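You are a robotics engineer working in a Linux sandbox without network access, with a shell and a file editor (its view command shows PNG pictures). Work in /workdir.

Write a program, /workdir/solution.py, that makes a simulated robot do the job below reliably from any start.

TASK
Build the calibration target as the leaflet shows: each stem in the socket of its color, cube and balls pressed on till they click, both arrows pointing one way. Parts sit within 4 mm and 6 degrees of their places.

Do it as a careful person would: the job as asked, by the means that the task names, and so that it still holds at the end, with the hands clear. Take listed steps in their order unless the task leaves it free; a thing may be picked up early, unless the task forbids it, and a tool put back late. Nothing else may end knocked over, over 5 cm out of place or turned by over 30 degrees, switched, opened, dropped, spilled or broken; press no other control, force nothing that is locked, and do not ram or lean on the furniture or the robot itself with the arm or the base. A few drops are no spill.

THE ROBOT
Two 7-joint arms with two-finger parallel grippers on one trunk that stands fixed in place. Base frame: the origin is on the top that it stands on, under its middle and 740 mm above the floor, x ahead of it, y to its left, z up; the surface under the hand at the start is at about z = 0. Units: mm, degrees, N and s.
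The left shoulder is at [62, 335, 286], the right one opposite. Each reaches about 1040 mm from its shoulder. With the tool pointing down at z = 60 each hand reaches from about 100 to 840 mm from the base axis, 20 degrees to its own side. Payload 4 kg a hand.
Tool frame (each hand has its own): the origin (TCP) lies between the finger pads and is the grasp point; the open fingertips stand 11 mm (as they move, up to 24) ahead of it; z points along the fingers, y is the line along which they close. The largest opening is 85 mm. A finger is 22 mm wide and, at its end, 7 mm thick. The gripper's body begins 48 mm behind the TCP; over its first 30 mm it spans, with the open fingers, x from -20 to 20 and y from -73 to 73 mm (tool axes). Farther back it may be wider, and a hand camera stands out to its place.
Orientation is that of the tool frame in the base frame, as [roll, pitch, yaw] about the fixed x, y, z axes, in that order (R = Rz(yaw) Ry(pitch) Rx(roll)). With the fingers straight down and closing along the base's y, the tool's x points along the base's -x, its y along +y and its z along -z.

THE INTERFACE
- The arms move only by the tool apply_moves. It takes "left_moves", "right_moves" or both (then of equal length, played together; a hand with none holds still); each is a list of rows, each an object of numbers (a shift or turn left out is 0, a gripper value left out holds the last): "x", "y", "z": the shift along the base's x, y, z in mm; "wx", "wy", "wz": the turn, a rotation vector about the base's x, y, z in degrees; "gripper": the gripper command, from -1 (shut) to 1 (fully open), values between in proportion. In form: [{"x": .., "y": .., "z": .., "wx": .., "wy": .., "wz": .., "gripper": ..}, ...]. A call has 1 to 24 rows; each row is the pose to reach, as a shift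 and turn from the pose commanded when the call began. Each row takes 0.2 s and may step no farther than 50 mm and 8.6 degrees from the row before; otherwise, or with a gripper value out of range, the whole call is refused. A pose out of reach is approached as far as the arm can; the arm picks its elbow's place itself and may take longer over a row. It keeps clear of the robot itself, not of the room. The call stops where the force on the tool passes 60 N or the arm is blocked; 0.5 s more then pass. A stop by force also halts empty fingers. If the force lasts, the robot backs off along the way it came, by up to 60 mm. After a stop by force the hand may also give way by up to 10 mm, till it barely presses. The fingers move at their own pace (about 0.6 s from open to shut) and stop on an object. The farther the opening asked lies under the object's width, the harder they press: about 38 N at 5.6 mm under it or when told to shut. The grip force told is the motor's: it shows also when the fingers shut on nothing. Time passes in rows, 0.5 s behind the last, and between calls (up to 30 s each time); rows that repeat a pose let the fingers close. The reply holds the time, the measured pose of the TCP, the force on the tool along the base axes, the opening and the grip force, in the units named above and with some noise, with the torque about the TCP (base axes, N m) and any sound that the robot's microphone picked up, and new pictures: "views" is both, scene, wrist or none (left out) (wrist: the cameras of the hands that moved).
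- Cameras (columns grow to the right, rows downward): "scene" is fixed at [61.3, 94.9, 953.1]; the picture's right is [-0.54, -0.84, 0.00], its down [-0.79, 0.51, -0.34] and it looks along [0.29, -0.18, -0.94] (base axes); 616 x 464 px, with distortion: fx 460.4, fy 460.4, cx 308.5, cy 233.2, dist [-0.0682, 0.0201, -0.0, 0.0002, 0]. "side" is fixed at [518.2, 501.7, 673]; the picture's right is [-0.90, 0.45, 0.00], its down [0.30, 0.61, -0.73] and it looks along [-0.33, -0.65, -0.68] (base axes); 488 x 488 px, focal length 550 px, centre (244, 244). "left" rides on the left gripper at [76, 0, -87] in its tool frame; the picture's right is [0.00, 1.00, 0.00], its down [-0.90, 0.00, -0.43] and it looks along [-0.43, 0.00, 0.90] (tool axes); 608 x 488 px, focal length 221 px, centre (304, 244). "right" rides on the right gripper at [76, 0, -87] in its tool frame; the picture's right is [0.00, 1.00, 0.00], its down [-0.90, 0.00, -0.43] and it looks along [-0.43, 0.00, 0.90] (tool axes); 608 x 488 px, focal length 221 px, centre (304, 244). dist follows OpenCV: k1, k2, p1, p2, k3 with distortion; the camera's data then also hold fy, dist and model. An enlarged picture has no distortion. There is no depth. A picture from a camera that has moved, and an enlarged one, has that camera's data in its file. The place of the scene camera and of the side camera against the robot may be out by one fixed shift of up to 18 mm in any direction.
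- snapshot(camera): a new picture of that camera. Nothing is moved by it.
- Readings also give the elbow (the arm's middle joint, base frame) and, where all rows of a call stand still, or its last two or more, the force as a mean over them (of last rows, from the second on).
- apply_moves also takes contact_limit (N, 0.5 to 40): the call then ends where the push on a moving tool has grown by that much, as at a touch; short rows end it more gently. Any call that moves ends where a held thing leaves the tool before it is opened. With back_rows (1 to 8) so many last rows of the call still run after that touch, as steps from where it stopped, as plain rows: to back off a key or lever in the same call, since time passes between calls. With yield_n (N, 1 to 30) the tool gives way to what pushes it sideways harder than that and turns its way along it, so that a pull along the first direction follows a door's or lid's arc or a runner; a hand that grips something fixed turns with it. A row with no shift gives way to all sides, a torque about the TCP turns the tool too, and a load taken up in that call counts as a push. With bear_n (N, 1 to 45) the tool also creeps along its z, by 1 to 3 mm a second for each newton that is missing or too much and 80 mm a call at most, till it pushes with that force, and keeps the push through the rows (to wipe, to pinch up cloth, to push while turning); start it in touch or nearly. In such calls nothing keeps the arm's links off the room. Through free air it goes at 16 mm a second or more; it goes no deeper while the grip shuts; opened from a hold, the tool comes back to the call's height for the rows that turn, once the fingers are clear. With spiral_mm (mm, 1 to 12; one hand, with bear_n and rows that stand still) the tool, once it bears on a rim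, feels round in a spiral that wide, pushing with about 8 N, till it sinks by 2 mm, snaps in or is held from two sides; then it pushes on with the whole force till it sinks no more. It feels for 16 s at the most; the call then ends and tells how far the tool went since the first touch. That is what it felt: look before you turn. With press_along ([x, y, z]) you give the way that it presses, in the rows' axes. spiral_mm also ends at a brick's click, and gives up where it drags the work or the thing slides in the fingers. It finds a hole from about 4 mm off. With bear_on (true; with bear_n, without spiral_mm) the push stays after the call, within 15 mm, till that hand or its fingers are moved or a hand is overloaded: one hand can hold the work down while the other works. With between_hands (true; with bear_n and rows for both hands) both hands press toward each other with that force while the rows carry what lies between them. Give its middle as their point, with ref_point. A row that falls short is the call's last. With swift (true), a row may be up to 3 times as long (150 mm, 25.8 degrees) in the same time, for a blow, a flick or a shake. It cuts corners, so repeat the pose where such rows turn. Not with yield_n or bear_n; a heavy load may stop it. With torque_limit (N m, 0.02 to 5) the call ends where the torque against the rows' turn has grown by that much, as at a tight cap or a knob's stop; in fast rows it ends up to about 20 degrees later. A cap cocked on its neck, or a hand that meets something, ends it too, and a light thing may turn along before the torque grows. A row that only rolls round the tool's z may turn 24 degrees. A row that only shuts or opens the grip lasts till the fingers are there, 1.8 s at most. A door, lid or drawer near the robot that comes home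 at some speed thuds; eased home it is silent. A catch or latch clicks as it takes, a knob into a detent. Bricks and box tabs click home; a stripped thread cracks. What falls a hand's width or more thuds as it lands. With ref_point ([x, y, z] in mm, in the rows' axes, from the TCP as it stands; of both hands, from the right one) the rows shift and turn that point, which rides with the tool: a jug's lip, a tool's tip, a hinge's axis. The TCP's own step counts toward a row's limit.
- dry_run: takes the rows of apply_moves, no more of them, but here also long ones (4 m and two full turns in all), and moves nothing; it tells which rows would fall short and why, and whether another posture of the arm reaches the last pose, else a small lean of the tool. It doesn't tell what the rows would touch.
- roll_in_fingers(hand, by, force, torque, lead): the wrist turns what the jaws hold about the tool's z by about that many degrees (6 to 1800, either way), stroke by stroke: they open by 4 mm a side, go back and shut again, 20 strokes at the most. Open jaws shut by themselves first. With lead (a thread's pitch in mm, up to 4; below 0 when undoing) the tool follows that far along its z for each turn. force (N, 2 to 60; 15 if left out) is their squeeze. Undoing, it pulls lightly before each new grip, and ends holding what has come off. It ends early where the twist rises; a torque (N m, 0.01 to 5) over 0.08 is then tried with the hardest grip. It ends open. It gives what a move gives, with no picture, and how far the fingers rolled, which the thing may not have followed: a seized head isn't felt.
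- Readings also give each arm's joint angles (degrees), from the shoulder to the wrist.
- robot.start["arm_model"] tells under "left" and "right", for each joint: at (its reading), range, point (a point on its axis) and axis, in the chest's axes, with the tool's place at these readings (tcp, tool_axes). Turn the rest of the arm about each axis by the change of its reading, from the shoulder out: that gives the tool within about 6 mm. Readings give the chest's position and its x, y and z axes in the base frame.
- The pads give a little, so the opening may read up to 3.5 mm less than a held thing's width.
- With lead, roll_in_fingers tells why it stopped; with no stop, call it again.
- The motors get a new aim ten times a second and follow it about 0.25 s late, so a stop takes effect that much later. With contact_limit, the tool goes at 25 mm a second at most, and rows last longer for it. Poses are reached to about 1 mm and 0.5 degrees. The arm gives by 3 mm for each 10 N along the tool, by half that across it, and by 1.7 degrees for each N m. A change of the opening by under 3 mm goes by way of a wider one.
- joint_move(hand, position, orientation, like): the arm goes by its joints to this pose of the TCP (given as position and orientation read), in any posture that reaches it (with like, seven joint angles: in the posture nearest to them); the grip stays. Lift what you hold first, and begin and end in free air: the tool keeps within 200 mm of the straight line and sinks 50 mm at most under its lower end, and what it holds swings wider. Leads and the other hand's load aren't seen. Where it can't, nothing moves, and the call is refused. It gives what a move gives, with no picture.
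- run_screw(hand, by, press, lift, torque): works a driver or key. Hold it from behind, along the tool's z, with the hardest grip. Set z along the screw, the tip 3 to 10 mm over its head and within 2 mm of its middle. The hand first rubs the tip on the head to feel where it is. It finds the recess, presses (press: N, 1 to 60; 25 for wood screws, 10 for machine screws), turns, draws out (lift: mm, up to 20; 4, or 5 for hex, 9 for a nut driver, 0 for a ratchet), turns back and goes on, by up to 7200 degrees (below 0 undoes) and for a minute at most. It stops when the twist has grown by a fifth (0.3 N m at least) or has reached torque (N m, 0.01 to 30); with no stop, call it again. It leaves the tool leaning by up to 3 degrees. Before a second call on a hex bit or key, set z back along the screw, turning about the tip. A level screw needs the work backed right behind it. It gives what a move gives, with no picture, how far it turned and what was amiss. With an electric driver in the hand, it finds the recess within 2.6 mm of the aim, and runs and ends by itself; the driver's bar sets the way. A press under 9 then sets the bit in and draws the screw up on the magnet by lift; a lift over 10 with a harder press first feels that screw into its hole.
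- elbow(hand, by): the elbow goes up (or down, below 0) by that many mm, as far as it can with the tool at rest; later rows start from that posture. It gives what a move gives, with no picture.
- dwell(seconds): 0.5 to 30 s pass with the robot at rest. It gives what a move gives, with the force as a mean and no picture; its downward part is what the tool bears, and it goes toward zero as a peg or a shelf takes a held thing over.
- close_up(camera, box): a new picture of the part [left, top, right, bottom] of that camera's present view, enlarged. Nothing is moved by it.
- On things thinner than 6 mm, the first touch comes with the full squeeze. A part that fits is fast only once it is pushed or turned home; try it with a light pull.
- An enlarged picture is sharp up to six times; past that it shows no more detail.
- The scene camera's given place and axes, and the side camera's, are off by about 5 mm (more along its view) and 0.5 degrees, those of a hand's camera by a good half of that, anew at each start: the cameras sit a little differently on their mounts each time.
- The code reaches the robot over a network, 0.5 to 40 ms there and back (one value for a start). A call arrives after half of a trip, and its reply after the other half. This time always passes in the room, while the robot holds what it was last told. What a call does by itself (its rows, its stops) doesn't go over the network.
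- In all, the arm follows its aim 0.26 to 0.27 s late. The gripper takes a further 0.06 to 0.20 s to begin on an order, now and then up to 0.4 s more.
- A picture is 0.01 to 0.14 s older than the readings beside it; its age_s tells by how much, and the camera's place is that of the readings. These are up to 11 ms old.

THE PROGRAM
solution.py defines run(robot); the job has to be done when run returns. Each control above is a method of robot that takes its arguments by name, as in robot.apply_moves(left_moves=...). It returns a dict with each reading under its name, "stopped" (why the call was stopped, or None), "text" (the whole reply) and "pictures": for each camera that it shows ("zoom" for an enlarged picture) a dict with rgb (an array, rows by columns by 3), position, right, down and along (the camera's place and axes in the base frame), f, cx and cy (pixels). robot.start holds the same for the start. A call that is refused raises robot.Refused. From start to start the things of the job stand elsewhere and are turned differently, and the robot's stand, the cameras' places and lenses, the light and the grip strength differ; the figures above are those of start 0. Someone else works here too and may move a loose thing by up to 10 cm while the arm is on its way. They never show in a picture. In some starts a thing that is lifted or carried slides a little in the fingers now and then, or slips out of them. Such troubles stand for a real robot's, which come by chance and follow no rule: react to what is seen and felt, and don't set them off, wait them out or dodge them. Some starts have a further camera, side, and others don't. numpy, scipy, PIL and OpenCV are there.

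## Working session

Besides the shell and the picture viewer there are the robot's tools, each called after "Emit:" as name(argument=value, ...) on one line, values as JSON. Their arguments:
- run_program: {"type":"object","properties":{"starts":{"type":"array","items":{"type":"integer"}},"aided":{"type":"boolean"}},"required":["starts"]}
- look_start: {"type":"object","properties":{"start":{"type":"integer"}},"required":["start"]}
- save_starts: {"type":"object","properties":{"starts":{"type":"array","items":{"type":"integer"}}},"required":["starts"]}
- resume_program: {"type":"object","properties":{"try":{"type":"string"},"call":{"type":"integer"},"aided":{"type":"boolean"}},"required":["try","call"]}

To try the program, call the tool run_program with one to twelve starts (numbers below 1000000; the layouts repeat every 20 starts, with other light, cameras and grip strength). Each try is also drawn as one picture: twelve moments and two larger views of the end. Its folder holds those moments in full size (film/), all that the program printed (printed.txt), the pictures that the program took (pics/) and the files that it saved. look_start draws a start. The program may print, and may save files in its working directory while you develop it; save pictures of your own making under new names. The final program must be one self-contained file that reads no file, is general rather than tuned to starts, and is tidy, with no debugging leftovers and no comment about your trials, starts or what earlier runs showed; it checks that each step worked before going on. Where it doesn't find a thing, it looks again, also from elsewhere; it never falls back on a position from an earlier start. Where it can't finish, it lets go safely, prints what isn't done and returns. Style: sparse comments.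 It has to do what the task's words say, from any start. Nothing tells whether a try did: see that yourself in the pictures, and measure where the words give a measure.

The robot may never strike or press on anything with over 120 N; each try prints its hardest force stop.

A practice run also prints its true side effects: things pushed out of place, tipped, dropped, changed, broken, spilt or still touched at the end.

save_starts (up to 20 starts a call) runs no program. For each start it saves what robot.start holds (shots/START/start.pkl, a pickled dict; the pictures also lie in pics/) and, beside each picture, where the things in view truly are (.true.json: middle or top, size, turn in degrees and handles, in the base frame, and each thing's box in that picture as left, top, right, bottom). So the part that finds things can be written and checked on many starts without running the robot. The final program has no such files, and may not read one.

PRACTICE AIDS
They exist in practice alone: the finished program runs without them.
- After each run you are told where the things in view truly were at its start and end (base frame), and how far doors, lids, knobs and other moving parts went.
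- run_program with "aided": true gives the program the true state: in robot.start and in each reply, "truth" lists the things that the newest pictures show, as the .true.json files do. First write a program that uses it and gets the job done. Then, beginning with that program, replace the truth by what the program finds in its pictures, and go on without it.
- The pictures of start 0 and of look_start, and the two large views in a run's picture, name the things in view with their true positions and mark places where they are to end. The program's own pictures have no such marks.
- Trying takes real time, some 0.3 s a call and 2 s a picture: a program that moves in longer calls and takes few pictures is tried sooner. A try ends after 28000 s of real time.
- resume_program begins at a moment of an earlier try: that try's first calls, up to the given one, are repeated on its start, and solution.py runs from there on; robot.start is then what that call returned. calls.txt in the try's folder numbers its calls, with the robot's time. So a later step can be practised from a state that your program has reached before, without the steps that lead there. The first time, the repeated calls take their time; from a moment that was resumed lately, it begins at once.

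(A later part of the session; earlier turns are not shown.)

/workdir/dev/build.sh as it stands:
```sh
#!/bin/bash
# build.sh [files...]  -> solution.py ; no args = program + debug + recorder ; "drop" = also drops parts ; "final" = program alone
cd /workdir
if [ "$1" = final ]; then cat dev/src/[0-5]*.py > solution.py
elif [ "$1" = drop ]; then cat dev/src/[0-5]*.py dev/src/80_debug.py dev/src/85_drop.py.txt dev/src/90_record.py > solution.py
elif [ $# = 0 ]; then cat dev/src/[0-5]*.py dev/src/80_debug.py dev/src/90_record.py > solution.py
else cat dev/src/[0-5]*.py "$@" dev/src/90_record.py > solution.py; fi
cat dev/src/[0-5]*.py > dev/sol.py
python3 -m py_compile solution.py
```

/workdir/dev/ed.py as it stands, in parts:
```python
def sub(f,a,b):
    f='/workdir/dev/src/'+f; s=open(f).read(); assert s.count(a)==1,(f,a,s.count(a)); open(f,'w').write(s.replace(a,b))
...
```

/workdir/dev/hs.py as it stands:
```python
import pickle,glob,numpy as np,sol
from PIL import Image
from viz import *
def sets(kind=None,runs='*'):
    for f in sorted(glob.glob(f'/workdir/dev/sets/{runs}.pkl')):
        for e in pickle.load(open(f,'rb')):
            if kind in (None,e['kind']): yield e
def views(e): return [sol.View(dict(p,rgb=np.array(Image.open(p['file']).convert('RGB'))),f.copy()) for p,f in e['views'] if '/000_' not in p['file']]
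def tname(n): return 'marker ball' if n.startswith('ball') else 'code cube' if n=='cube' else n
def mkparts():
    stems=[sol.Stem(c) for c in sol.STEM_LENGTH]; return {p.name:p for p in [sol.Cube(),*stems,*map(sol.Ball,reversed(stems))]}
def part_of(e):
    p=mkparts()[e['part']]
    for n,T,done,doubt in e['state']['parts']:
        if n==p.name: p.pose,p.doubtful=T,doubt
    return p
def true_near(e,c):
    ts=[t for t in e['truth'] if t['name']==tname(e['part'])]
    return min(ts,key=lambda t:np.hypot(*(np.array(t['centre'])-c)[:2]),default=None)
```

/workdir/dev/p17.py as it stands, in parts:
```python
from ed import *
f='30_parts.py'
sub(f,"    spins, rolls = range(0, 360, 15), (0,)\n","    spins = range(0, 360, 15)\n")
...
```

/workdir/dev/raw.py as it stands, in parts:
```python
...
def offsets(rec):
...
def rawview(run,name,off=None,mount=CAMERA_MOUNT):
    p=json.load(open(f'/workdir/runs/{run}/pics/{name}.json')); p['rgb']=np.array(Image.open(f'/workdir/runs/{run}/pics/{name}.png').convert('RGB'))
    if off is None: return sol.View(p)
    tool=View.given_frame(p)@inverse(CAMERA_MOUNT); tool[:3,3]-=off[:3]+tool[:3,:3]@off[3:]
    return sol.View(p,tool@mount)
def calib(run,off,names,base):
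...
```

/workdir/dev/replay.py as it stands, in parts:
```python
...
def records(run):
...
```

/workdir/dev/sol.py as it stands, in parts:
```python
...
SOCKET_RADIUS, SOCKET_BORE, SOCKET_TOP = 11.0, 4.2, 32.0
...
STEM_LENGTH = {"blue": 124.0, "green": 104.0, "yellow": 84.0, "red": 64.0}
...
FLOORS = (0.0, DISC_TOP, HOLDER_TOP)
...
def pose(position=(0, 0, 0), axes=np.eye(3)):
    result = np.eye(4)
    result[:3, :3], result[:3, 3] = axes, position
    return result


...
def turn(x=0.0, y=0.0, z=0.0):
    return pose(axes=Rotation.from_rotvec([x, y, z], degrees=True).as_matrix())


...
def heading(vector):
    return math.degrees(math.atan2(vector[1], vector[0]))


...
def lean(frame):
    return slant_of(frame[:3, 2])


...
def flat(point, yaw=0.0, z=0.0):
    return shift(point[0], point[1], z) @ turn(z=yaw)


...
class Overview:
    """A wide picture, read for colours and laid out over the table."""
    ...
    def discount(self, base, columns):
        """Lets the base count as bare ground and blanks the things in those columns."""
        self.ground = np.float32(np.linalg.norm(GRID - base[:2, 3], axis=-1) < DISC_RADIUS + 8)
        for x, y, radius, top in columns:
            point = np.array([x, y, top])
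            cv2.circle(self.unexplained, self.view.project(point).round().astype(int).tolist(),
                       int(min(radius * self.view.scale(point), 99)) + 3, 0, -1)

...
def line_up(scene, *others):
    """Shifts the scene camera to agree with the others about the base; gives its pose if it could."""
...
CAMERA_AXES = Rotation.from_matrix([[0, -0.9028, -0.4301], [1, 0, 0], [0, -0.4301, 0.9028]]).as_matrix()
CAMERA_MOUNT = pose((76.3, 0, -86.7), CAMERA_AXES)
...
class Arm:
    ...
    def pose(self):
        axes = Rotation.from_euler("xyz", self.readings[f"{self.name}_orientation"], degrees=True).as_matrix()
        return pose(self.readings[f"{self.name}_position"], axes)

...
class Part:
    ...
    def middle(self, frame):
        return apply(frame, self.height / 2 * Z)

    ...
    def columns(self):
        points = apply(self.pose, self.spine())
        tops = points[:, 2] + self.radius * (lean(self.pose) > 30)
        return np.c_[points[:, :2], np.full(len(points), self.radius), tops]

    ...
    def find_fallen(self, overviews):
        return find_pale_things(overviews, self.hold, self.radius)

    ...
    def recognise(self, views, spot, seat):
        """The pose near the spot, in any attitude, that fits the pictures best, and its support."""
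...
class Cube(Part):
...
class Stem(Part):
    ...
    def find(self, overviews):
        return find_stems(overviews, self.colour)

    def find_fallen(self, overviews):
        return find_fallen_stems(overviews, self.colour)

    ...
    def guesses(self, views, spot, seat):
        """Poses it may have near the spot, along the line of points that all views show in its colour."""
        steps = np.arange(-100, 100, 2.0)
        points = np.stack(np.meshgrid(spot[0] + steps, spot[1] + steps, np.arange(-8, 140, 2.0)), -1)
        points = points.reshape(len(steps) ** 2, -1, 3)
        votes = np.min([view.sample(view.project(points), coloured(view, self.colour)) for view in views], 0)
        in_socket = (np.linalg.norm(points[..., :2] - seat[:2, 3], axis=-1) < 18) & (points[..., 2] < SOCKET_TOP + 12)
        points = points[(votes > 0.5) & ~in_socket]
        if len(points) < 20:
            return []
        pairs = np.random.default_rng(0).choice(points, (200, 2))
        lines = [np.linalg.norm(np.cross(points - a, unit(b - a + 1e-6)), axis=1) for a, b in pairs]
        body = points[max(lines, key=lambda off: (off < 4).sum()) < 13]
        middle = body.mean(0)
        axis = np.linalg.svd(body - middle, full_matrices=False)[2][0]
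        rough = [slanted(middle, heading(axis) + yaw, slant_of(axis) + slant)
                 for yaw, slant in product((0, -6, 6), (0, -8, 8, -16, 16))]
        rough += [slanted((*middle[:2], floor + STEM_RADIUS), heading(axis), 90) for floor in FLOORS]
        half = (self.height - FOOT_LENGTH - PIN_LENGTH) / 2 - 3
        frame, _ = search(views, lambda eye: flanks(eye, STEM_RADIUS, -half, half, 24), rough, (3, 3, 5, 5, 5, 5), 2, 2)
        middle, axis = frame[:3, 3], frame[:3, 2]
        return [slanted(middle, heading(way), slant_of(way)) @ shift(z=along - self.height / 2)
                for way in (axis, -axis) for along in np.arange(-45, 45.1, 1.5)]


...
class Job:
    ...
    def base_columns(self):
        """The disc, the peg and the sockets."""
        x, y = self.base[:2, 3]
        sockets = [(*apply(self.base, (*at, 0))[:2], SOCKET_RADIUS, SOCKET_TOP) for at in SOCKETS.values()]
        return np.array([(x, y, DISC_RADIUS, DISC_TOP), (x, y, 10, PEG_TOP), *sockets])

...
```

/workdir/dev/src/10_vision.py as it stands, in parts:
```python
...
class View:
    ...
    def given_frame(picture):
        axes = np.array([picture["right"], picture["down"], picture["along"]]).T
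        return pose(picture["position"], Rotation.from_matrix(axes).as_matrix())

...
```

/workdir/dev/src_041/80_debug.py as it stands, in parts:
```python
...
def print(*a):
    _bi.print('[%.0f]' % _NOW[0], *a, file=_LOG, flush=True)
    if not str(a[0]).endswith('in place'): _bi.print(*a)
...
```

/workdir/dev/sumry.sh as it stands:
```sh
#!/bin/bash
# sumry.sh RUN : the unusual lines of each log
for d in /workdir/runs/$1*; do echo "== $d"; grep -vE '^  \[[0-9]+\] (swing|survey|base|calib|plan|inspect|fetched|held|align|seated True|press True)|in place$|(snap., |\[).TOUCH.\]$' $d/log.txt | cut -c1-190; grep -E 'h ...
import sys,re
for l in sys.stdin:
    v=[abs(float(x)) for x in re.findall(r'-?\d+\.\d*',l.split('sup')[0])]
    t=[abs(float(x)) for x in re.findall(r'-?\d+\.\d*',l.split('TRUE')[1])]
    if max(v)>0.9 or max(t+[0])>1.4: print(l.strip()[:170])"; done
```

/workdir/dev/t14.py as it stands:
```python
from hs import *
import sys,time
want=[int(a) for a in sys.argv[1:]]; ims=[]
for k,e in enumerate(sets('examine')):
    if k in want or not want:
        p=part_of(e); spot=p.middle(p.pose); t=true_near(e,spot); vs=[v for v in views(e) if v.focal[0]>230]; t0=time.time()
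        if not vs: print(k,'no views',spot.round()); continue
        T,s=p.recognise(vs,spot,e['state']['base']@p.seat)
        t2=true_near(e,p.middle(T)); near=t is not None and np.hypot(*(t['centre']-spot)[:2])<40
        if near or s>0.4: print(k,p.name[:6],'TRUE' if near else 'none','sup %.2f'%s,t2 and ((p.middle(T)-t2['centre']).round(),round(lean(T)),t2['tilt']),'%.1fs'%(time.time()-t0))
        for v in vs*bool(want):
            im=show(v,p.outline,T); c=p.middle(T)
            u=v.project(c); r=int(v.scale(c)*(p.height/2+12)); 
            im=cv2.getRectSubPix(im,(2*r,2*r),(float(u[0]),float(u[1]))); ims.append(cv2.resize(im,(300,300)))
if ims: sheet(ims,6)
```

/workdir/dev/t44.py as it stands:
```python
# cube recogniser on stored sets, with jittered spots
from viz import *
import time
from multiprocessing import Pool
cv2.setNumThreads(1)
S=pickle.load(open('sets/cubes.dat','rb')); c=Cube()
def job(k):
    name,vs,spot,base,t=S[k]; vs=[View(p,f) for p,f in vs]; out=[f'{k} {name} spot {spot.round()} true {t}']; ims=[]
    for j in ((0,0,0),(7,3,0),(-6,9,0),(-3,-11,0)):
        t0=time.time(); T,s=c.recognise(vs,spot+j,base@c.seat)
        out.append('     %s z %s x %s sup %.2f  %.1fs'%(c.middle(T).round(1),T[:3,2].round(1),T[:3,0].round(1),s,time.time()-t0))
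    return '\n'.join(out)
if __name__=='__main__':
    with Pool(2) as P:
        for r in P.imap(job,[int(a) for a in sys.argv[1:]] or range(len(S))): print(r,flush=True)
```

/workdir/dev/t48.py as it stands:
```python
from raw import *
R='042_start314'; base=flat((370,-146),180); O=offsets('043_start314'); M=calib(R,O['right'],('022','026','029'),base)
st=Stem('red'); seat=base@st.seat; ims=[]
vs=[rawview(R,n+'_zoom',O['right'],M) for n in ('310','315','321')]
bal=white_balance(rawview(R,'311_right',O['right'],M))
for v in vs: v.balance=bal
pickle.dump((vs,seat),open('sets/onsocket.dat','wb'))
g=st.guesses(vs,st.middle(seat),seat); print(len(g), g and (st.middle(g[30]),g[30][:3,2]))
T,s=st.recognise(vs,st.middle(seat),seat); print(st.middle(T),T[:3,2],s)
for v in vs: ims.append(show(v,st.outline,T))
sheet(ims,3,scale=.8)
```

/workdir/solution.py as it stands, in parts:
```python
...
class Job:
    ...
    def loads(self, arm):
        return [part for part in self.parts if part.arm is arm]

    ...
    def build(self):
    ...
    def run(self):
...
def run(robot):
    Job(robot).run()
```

View /workdir/dev/m.png

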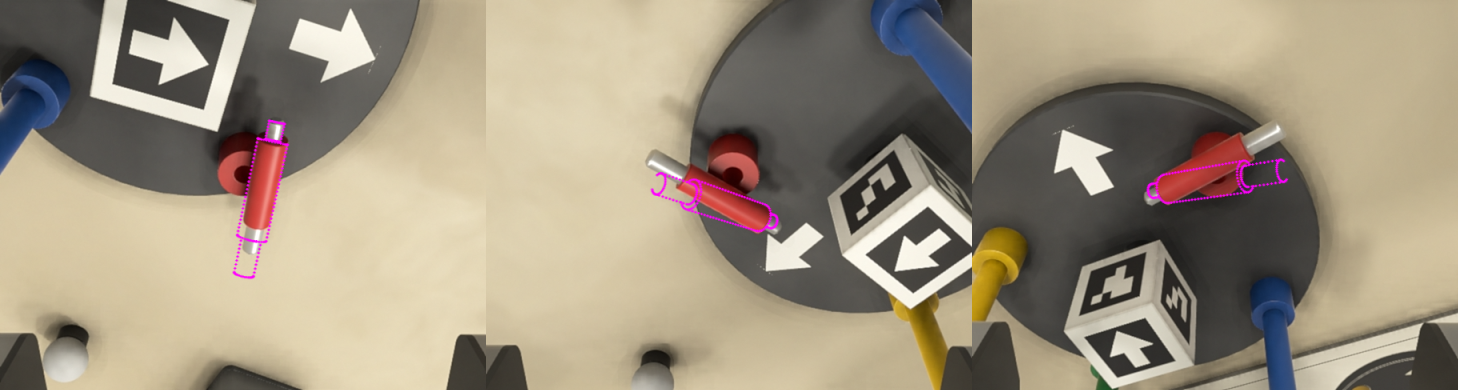

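```bash
cd /workdir/dev; python3 - <<'EOF'
from ed import *
sub('30_parts.py',"heading(axis), 90) for floor in FLOORS]","heading(axis), 90) for floor in (*FLOORS, SOCKET_TOP)]")
EOF
cat src/[0-5]*.py > sol.py; awk 'length>120{print FILENAME": "FNR": "length}' src/[0-5]*.py; python3 t48.py
cat > t49.py <<'EOF'
# does a survey offer the stem on its socket?
from raw import *
R='042_start314'; base=flat((370,-146),180); O=offsets('043_start314')
job=Job.__new__(Job); job.base=base
st=[Stem(c) for c in STEM_LENGTH]; cube=Cube()
for p in st[:3]+[cube]: p.pose=base@p.seat
built=np.vstack([job.base_columns()[1:]]+[p.columns() for p in st[:3]+[cube]])
for names in (('330_scene','333_left','338_right'),('369_scene','372_left','377_right'),('400_scene','403_left','408_right')):
    ov=[Overview(rawview(R,n,O.get(n.split('_')[1]))) for n in names]; line_up(*ov)
    for o in ov: o.discount(base,built)
    print([st[3].middle(f).round()[:2] for f in st[3].find(ov)],[st[3].middle(f).round()[:2] for f in st[3].find_fallen(ov)])
EOF
python3 t49.py
```

```text
042_start314 [ 1.41 -0.01  3.57  0.32 -0.11  0.08] sup 0.97 [-0.43  0.09 -0.07]
122 (array([322.31, -91.06,  38.34]), array([-0.14,  0.99, -0.01]))
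[321.92 -88.73  38.22] [ 0.15 -0.99  0.  ] 0.8596491228070176
[array([ 320., -110.]), array([322., -65.])] [array([325., -85.])]
[array([ 325., -110.]), array([320., -65.])] [array([ 325., -112.]), array([ 660., -330.]), array([722., -50.])]
[array([ 322., -108.]), array([308., -65.])] [array([322., -98.])]
```

View /workdir/dev/m.png

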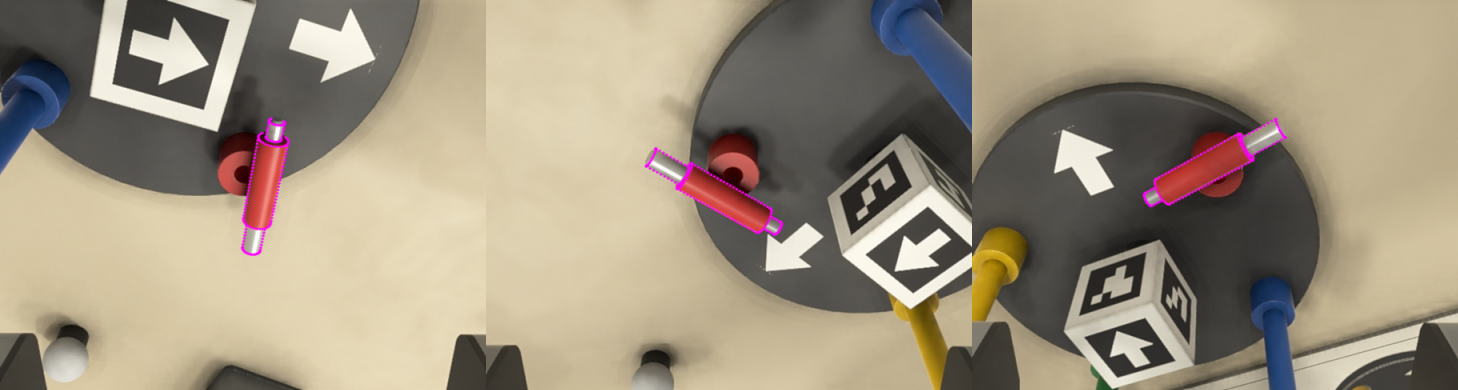

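```bash
cd /workdir/dev; awk '$2>300 && $2<400 && $4!="dry_run"{printf "%s:%s:%s ", $1,$2,substr($4,1,2)} END{print ""}' ../runs/042_start314/calls.txt; timeout 300 python3 harvest.py 035_start54 310 2>&1 | tail -1; (timeout 560 python3 t14.py > /tmp/t14_new.txt 2>&1; tail -70 /tmp/t14_new.txt | cut -c1-110)
```

```text
222:302.1:ap 223:303.6:ap 224:303.6:sn 225:304.0:cl 228:306.0:ap 229:309.0:ap 230:310.3:ap 231:310.3:cl 232:311.9:ap 233:311.9:cl 235:313.6:ap 236:315.9:ap 237:315.9:sn 238:317.3:ap 239:317.4:cl 240:319.6:ap 241:323.9:ap 242:325.2:ap 243:326.8:ap 244:326.8:cl 247:328.2:ap 248:330.9:ap 249:332.1:ap 250:332.1:sn 251:332.4:cl 254:334.3:ap 255:337.2:ap 256:338.1:ap 257:339.1:ap 258:340.6:ap 259:340.6:cl 260:342.2:ap 261:342.2:cl 263:343.7:ap 264:346.0:ap 265:347.4:ap 266:348.5:ap 268:350.3:ap 269:353.6:ap 271:358.7:ap 272:360.3:ap 273:361.8:ap 274:361.8:cl 275:361.9:sn 277:362.7:ap 278:366.4:ap 279:366.4:cl 280:366.5:sn 282:370.3:ap 283:371.0:ap 284:371.0:cl 285:371.1:sn 286:374.3:ap 287:375.1:ap 289:376.9:ap 290:379.8:ap 291:380.5:ap 292:385.4:jo 293:385.5:sn 295:389.9:ap 296:389.9:sn 298:394.3:ap 300:398.7:ap 301:398.7:sn 
KeyError: 'scene'
79 ball o TRUE sup 0.28 (array([ -1.,   2., -85.]), 46, 0) 2.8s
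80 blue s none sup 0.70 (array([-0.,  0.,  1.]), 90, 90) 1.2s
81 blue s TRUE sup 0.75 (array([-0.,  1.,  1.]), 90, 90) 1.3s
82 blue s TRUE sup 0.79 (array([-0.,  1.,  1.]), 90, 90) 1.2s
83 blue s TRUE sup 0.75 (array([-1.,  1.,  0.]), 90, 90) 1.2s
84 blue s TRUE sup 0.84 (array([ 0., -0.,  0.]), 90, 90) 1.2s
85 ball o TRUE sup 0.68 (array([0., 0., 0.]), 81, 85) 2.8s
86 ball o TRUE sup 0.62 (array([0., 0., 0.]), 81, 85) 2.7s
87 ball o TRUE sup 0.72 (array([0., 0., 1.]), 82, 85) 2.7s
88 ball o TRUE sup 0.69 (array([0., 0., 1.]), 83, 85) 2.8s
89 ball o TRUE sup 0.72 (array([0., 0., 1.]), 82, 85) 2.6s
90 ball o TRUE sup 0.68 (array([0., 1., 0.]), 79, 85) 2.7s
91 ball o TRUE sup 0.60 (array([ 1.,  1., -1.]), 44, 85) 2.5s
92 ball o TRUE sup 0.62 (array([ 1.,  1., -1.]), 43, 85) 2.2s
93 ball o TRUE sup 0.70 (array([0., 0., 1.]), 81, 85) 2.4s
94 ball o TRUE sup 0.72 (array([0., 0., 1.]), 82, 85) 2.3s
95 ball o TRUE sup 0.73 (array([0., 1., 0.]), 81, 85) 2.7s
96 ball o TRUE sup 0.68 (array([0., 0., 0.]), 83, 85) 2.8s
97 ball o TRUE sup 0.64 (array([ 1.,  1., -1.]), 44, 85) 2.8s
98 ball o TRUE sup 0.61 (array([ 1.,  1., -1.]), 43, 85) 2.8s
99 ball o TRUE sup 0.63 (array([ 1.,  1., -2.]), 43, 85) 2.8s
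100 ball o TRUE sup 0.71 (array([0., 1., 0.]), 81, 85) 2.8s
101 ball o TRUE sup 0.73 (array([ 0., -0.,  0.]), 79, 80) 3.0s
102 ball o TRUE sup 0.75 (array([ 0., -0.,  0.]), 79, 80) 3.0s
103 ball o TRUE sup 0.77 (array([-0., -0., -0.]), 79, 80) 3.1s
104 ball o TRUE sup 0.78 (array([ 0., -0.,  0.]), 79, 80) 3.3s
105 ball o TRUE sup 0.78 (array([ 0., -0.,  0.]), 79, 80) 3.4s
106 ball o TRUE sup 0.81 (array([ 0., -0., -0.]), 79, 80) 3.3s
107 ball o TRUE sup 0.78 (array([ 0., -0., -0.]), 79, 80) 3.3s
108 ball o TRUE sup 0.74 (array([ 0., -0.,  0.]), 78, 80) 3.2s
109 ball o TRUE sup 0.75 (array([ 0., -0., -0.]), 79, 80) 3.4s
110 ball o TRUE sup 0.67 (array([ 0., -2., -1.]), 38, 80) 3.2s
111 ball o TRUE sup 0.73 (array([ 0., -0.,  0.]), 77, 80) 2.9s
112 ball o TRUE sup 0.78 (array([ 0., -0., -0.]), 79, 80) 2.9s
113 ball o TRUE sup 0.81 (array([ 0., -0.,  0.]), 78, 80) 2.7s
114 ball o TRUE sup 0.81 (array([ 1.,  0., -0.]), 79, 80) 3.1s
115 ball o TRUE sup 0.89 (array([ 0.,  0., -0.]), 79, 80) 3.1s
116 ball o TRUE sup 0.90 (array([0., 0., 1.]), 79, 80) 2.6s
117 ball o TRUE sup 0.95 (array([ 0., -0.,  1.]), 80, 80) 2.7s
118 ball o TRUE sup 0.38 (array([ -0.,   0., -31.]), 179, 0) 2.6s
119 ball o TRUE sup 0.74 (array([-0.,  0.,  0.]), 179, 180) 2.6s
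121 ball o TRUE sup 0.84 (array([-0.,  0., -1.]), 180, 180) 2.5s
123 cube TRUE sup 0.98 (array([ 0., -0.,  0.]), 90, 90) 9.3s
125 cube TRUE sup 0.98 (array([-1.,  0.,  0.]), 90, 90) 9.4s
126 cube TRUE sup 0.99 (array([-0.,  1.,  0.]), 90, 90) 10.1s
129 green  TRUE sup 0.76 (array([-0.,  1.,  0.]), 90, 90) 1.1s
130 green  TRUE sup 0.85 (array([ 0.,  1., -0.]), 90, 90) 1.2s
131 green  none sup 0.82 (array([ 0.,  0., -0.]), 90, 90) 1.1s
132 green  TRUE sup 0.78 (array([-0., -0., -0.]), 90, 90) 1.1s
133 green  TRUE sup 0.77 (array([-0.,  0.,  0.]), 90, 90) 1.3s
134 green  TRUE sup 0.78 (array([-0.,  1., -0.]), 90, 90) 1.6s
135 green  TRUE sup 0.83 (array([-0.,  0.,  0.]), 90, 90) 1.6s
136 green  TRUE sup 0.79 (array([-0., -0., -0.]), 90, 90) 1.4s
137 green  TRUE sup 0.77 (array([-0., -0., -0.]), 90, 90) 1.3s
140 ball o TRUE sup 0.83 (array([ 1., -1.,  1.]), 84, 85) 2.4s
141 ball o TRUE sup 0.76 (array([ 1., -1.,  0.]), 83, 85) 2.4s
142 red st TRUE sup 0.83 (array([0., 0., 0.]), 0, 0) 1.1s
143 ball o TRUE sup 0.70 (array([0., 0., 0.]), 79, 80) 2.4s
144 blue s none sup 0.64 (array([-0.,  0.,  0.]), 90, 90) 1.2s
145 blue s TRUE sup 0.91 (array([-0.,  0.,  0.]), 90, 90) 1.3s
146 yellow TRUE sup 0.73 (array([0., 0., 1.]), 72, 71) 1.2s
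147 yellow TRUE sup 0.76 (array([-0.,  1.,  0.]), 90, 90) 1.2s
148 red st TRUE sup 0.74 (array([0., 0., 0.]), 90, 90) 1.2s
150 green  TRUE sup 0.75 (array([-1.,  0., -0.]), 90, 90) 1.2s
151 cube TRUE sup 0.15 (array([ -9.,   6., -41.]), 177, 24) 10.1s
152 cube TRUE sup 0.96 (array([-0.,  0.,  0.]), 90, 90) 10.1s
153 cube TRUE sup 0.99 (array([0., 0., 0.]), 90, 90) 10.1s
154 cube TRUE sup 0.99 (array([0., 0., 0.]), 90, 90) 10.3s
155 cube TRUE sup 0.99 (array([ 0.,  0., -0.]), 90, 90) 10.4s
156 cube TRUE sup 0.99 (array([-0.,  0.,  1.]), 90, 90) 10.6s
```

```bash
cd /workdir/dev; ls /tmp/res_*; grep -E "examine|assign|calib" ../runs/035_start54/log.txt ../runs/034_start54/log.txt | cut -c1-220 | head; cat > t50.py <<'EOF'
# upside-down cube, from the resumed run's pictures
from raw import *
d,recs=records('/workdir/runs/035_start54'); M={}
for l in open('/workdir/runs/034_start54/log.txt'):
    if ' calib ' in l:
        v=[float(x) for x in l.split('calib')[1].split('[')[1].split(']')[0].split()]
        M['left' if 'left' in l else 'right']=pose(CAMERA_MOUNT[:3,3]+v[:3],(turn(*v[3:])@CAMERA_MOUNT)[:3,:3])
last={}; vs=[]; c=Cube(); done=0
for i,(n,k,r) in enumerate(recs):
    if isinstance(r,dict):
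        for h in M:
            if h+'_position' in r: last[h]=np.array(r[h+'_position'])
        if n=='close_up' and recs[i+1][0]=='snapshot':
            p=dict(r['pictures']['zoom']); p['rgb']=np.array(Image.open(p['file']).convert('RGB')); h=k['camera']
            vs.append(View(p,pose(last[h],View.given_frame(p)[:3,:3]@CAMERA_AXES.T)@M[h])); t=[t for t in r.get('truth',[]) if t['name']=='code cube']
            if len(vs)==3:
                if t:
                    for j in ((0,0,0),(9,5,0),(-8,-10,0)):
                        T,s=c.recognise(vs,np.array(t[0]['centre'])+j,flat((0,0))); print(t[0]['centre'],t[0]['tilt'],c.middle(T).round(1),round(lean(T)),round(s,2))
                vs=[]; done+=1
                if done==3: break
EOF
timeout 300 python3 t50.py; timeout 250 python3 t44.py 18 19 | cut -c1-100
```

```text
/tmp/res_029_start24_319.txt
/tmp/res_029_start24_345.txt
/tmp/res_034_start54_70.txt
/tmp/res_036_start72_328.txt
/tmp/res_038_start80_314.txt
/tmp/res_038_start82_178.txt
../runs/035_start54/log.txt:  [143] assign cube [ 455.  -357.5] ? TRUE ([463.0, -352.0, 20.0], 180)
../runs/035_start54/log.txt:  [169] examine (462.9 -351.8 40.1 y171.9 l0.3) axis 22 sup [0.98, 0.99, 0.89] TRUE (array([-0. , -0.2, -0.1]), 180)
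../runs/035_start54/log.txt:  [229] examine (243.4 -46.5 20.1 y134.1 l90.1) axis -136 sup [0.99, 0.7, 1.0] TRUE (array([-0. , -0.5, -0.1]), 90)
../runs/034_start54/log.txt:  [40] calib right [ 4.5  1.3 -1.9  0.  -0.1  0. ] (370.3 -146.5 -0.0 y-179.8 l0.0) 0.96
../runs/034_start54/log.txt:  [58] calib left [ 0.7  0.6  2.6 -0.2  0.  -0.1] (370.3 -146.6 -0.0 y-179.9 l0.0) 0.94
../runs/034_start54/log.txt:  [114] assign cube False  TRUE ([463.0, -352.0, 20.0], 180)
../runs/034_start54/log.txt:  [140] assign cube False  TRUE ([463.0, -352.0, 20.0], 180)
../runs/034_start54/log.txt:  [162] assign cube False  TRUE ([463.0, -352.0, 20.0], 180)
../runs/034_start54/log.txt:  [188] assign cube False  TRUE ([463.0, -352.0, 20.0], 180)
../runs/034_start54/log.txt:  [211] assign cube False  TRUE ([463.0, -352.0, 20.0], 180)
[463.0, -352.0, 20.0] 180 [ 454.5 -352.    26.9] 155 0.0
[463.0, -352.0, 20.0] 180 [ 463.5 -347.    26.9] 155 0.0
[463.0, -352.0, 20.0] 180 [ 446.5 -362.    26.9] 155 0.0
[463.0, -352.0, 20.0] 180 [ 463.  -351.8   19.8] 180 0.99
[463.0, -352.0, 20.0] 180 [ 463.1 -351.8   19.8] 180 0.99
[463.0, -352.0, 20.0] 180 [ 463.  -351.8   19.8] 180 0.99
[229.0, -61.0, 20.0] 90 [229.  -60.5  19.9] 90 0.99
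[229.0, -61.0, 20.0] 90 [229.  -60.5  19.9] 90 0.99
[229.0, -61.0, 20.0] 90 [229.  -60.5  19.9] 90 0.99
18 316:152 spot [290.  60.  19.] true None
     [290.1  59.9  20.1] z [-0. -1.  0.] x [-1.  0. -0.] sup 0.98  9.1s
     [290.1  59.9  20.1] z [-0. -1.  0.] x [ 1. -0.  0.] sup 0.98  9.6s
     [290.1  59.9  20.1] z [ 0. -1.  0.] x [1. 0. 0.] sup 0.98  9.5s
     [290.1  59.9  20.1] z [-0. -1.  0.] x [ 1. -0.  0.] sup 0.98  9.4s
19 316:217 spot [170.  60.  19.] true None
     [183.9  57.4  20.1] z [0.3 1.  0. ] x [-0. -0.  1.] sup 0.99  8.9s
     [183.9  57.4  20.1] z [0.3 1.  0. ] x [-0. -0.  1.] sup 0.99  9.3s
     [183.9  57.4  20.1] z [0.3 1.  0. ] x [-0. -0.  1.] sup 0.99  9.2s
     [183.9  57.4  20.1] z [0.3 1.  0. ] x [-0. -0.  1.] sup 0.99  9.2s
```

```bash
cd /workdir/dev; cat > mkraw314.py <<'EOF'
from raw import *
import subprocess,zlib,base64
R='042_start314'; base=flat((370.3,-146.1),180); O=offsets('043_start314')
M=[calib(R,O['left'],('039','042','046'),base),calib(R,O['right'],('022','026','029'),base)]
d,recs=records('/workdir/runs/043_start314')
st=dict(model=recs[0][2]['arm_model'],M=M,base=base)
subprocess.run(['/workdir/dev/build.sh'])
open('/workdir/solution.py','a').write('''
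import zlib as _zl, base64 as _b6
_ST = _pk.loads(_zl.decompress(_b6.b64decode(%r)))
def _run(robot):
    start = dict(robot.dwell(seconds=0.5)); start['arm_model'] = _ST['model']
    start['pictures'] = {c: robot.snapshot(camera=c)['pictures'][c] for c in ('scene', 'left', 'right')}
    robot.start = start; job = Job(robot); job.base = _ST['base']
    for a, m in zip(job.arms, _ST['M']): a.mount = m
    for p in job.parts[:4]: p.done, p.pose = True, job.base @ p.seat
    job.prepare = lambda: True
    job.run()
''' % base64.b64encode(zlib.compress(pickle.dumps(st))).decode())
EOF
python3 mkraw314.py
```

```text
042_start314 [-1.37  2.29  0.18  0.15 -0.18 -0.75] sup 0.94 [ 0.14 -0.21  0.57]
042_start314 [ 1.42  0.    3.57  0.32 -0.11  0.08] sup 0.97 [-0.12 -0.01 -0.08]
```

Emit:
resume_program(try="042_start314", call=292, aided=true)

```text
start 314: the program ran to its end; ended at 676 s after 255 calls; force stops 0; side effects: none; picture: runs/044_start314/film.png
truly, at the start (base frame, mm): target base middle [370.0, -146.0, 23.0], turned -90.0 degrees; green stem middle [301.0, 241.0, 58.0], turned -101.0 degrees; red stem middle [291.0, 192.0, 38.0], turned -101.0 degrees; blue stem middle [282.0, 143.0, 68.0], turned -101.0 degrees; yellow stem middle [272.0, 94.0, 48.0], turned -101.0 degrees; marker ball middle [190.0, -154.0, 16.0], turned -113.0 degrees; marker ball middle [401.0, -341.0, 16.0], turned 26.0 degrees; marker ball middle [389.0, 63.0, 16.0], turned 104.0 degrees; marker ball middle [232.0, -279.0, 16.0], turned -109.0 degrees; code cube middle [377.0, -282.0, 20.0], turned -71.0 degrees; leaflet middle [580.0, -47.0, 133.0], turned -89.0 degrees; pen pot middle [605.0, 300.0, 49.0], turned -90.0 degrees; stem holder middle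 [286.0, 168.0, 11.0], turned -101.0 degrees
truly, at the end (base frame, mm): target base middle [370.0, -146.0, 23.0], turned -90.0 degrees; green stem middle [422.0, -192.0, 68.0], turned 64.0 degrees; red stem middle [330.0, -90.0, 48.0], turned -146.0 degrees; blue stem middle [419.0, -96.0, 78.0], turned -71.0 degrees; yellow stem middle [336.0, -206.0, 58.0], turned -101.0 degrees; marker ball middle [330.0, -90.0, 88.0], turned -125.0 degrees; marker ball middle [419.0, -96.0, 148.0], turned -4.0 degrees; marker ball middle [422.0, -192.0, 128.0], turned -16.0 degrees; marker ball middle [336.0, -206.0, 108.0], turned -172.0 degrees; code cube middle [370.0, -146.0, 54.0], turned -90.0 degrees; pen pot middle [605.0, 300.0, 49.0], turned -90.0 degrees; notebook middle [605.0, -520.0, 7.0], turned -96.0 degrees; stem holder middle [286.0, 168.0, 11.0], turned -101.0 degrees
red stem: it is not seen standing where it was expected
ball on the red stem: it is not where it was
The target is built.
real seconds 201
```

View /workdir/runs/044_start314/film.png

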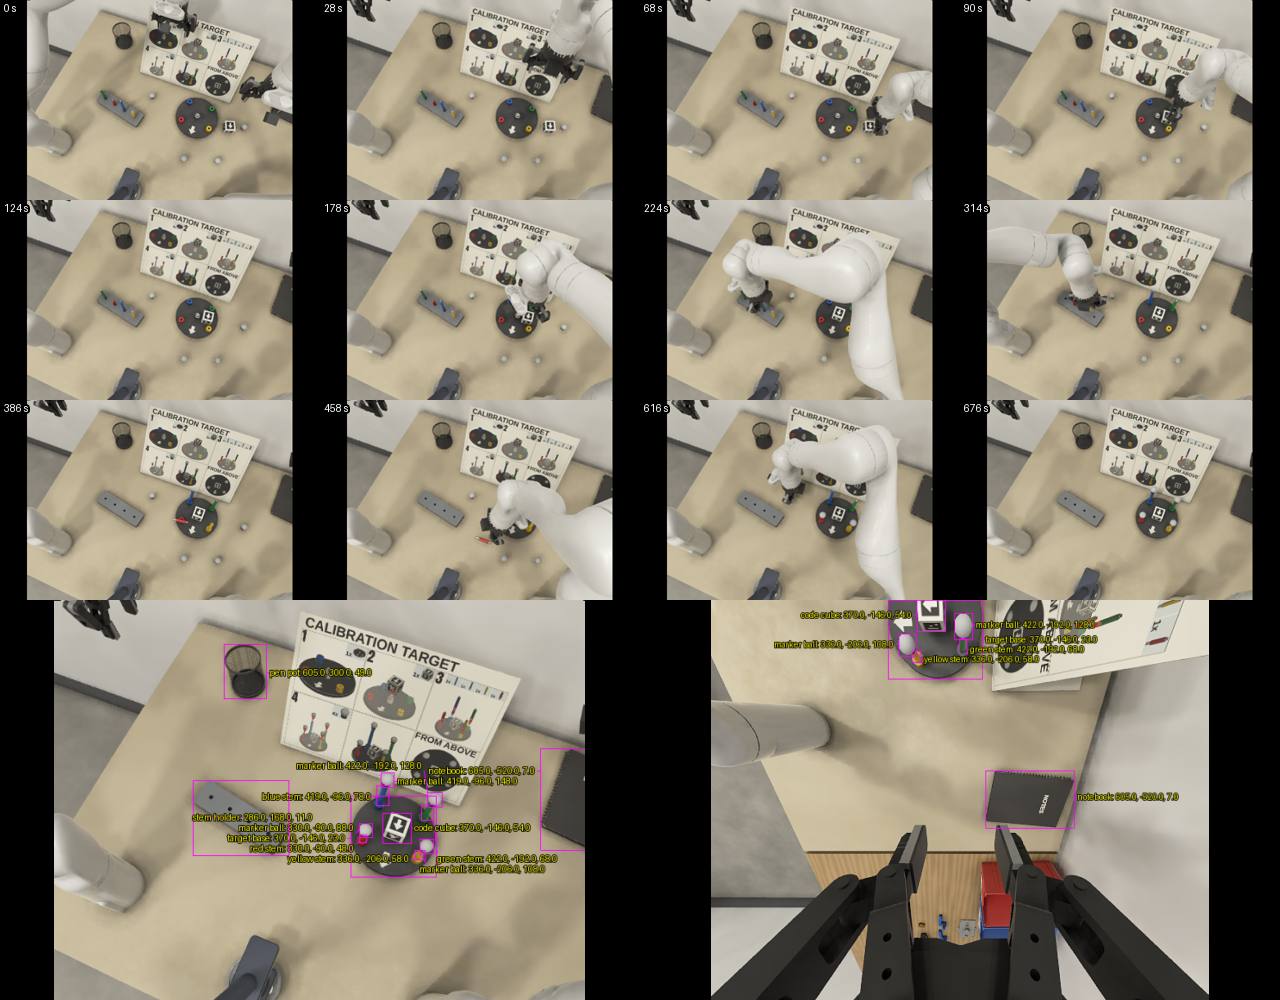

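```bash
cd /workdir/dev; ./sumry.sh 044 | head -30; rm -rf src_044; cp -r src src_044; ./build.sh drop
```

```text
== /workdir/runs/044_start314
  [396] assign red stem [ 325. -110.]  TRUE ([322.0, -89.0, 38.0], 90)
[406] red stem: it is not seen standing where it was expected
  [428] examine (317.3 -57.1 38.5 y-81.4 l89.8) axis -82 sup [0.93, 0.8, 0.79] TRUE (array([-0. , -0.3, -0.6]), 90)
  [468] examine (230.0 -18.7 6.0 y-90.5 l89.9) axis -90 sup [0.82, 0.93, 0.72] TRUE (array([ 0.1, -0.3, -0.1]), 90)
  [500] press False [ 0.  -0.  16.1 -0.2 -0.3 -0.1]
  [504] press False [ 0.2  0.2 15.6 -0.3  0.2 -0.3]
[519] ball on the red stem: it is not where it was
  [536] assign ball on the red stem [ 222.5 -215. ]  TRUE ([224.0, -214.0, 16.0], 0) ([401.0, -341.0, 16.0], 0) ([389.0, 63.0, 16.0], 0) ([232.0, -279.0, 16.0], 0)
[676] The target is built.
[676] real seconds 201
[493] held moved [ 0.4  0.1 -0.2] [ 0.  -0.2  0. ] sup [0.6, 0.62, 0.6, 0.65, 0.59] TRUE (array([1.5, 0.2, 1.2]), 2)
[501] held moved [ 0.4 -0.   0.4] [ 0. -0.  0.] sup [0.66, 0.48, 0.58, 0.71, 0.47] TRUE (array([ 1.6, -0.3,  0.8]), 2)
[505] held moved [ 0.4 -0.   0.4] [-0.   0.1 -0. ] sup [0.69, 0.58, 0.66, 0.67, 0.59] TRUE (array([1.6, 0.3, 0.3]), 1)
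```

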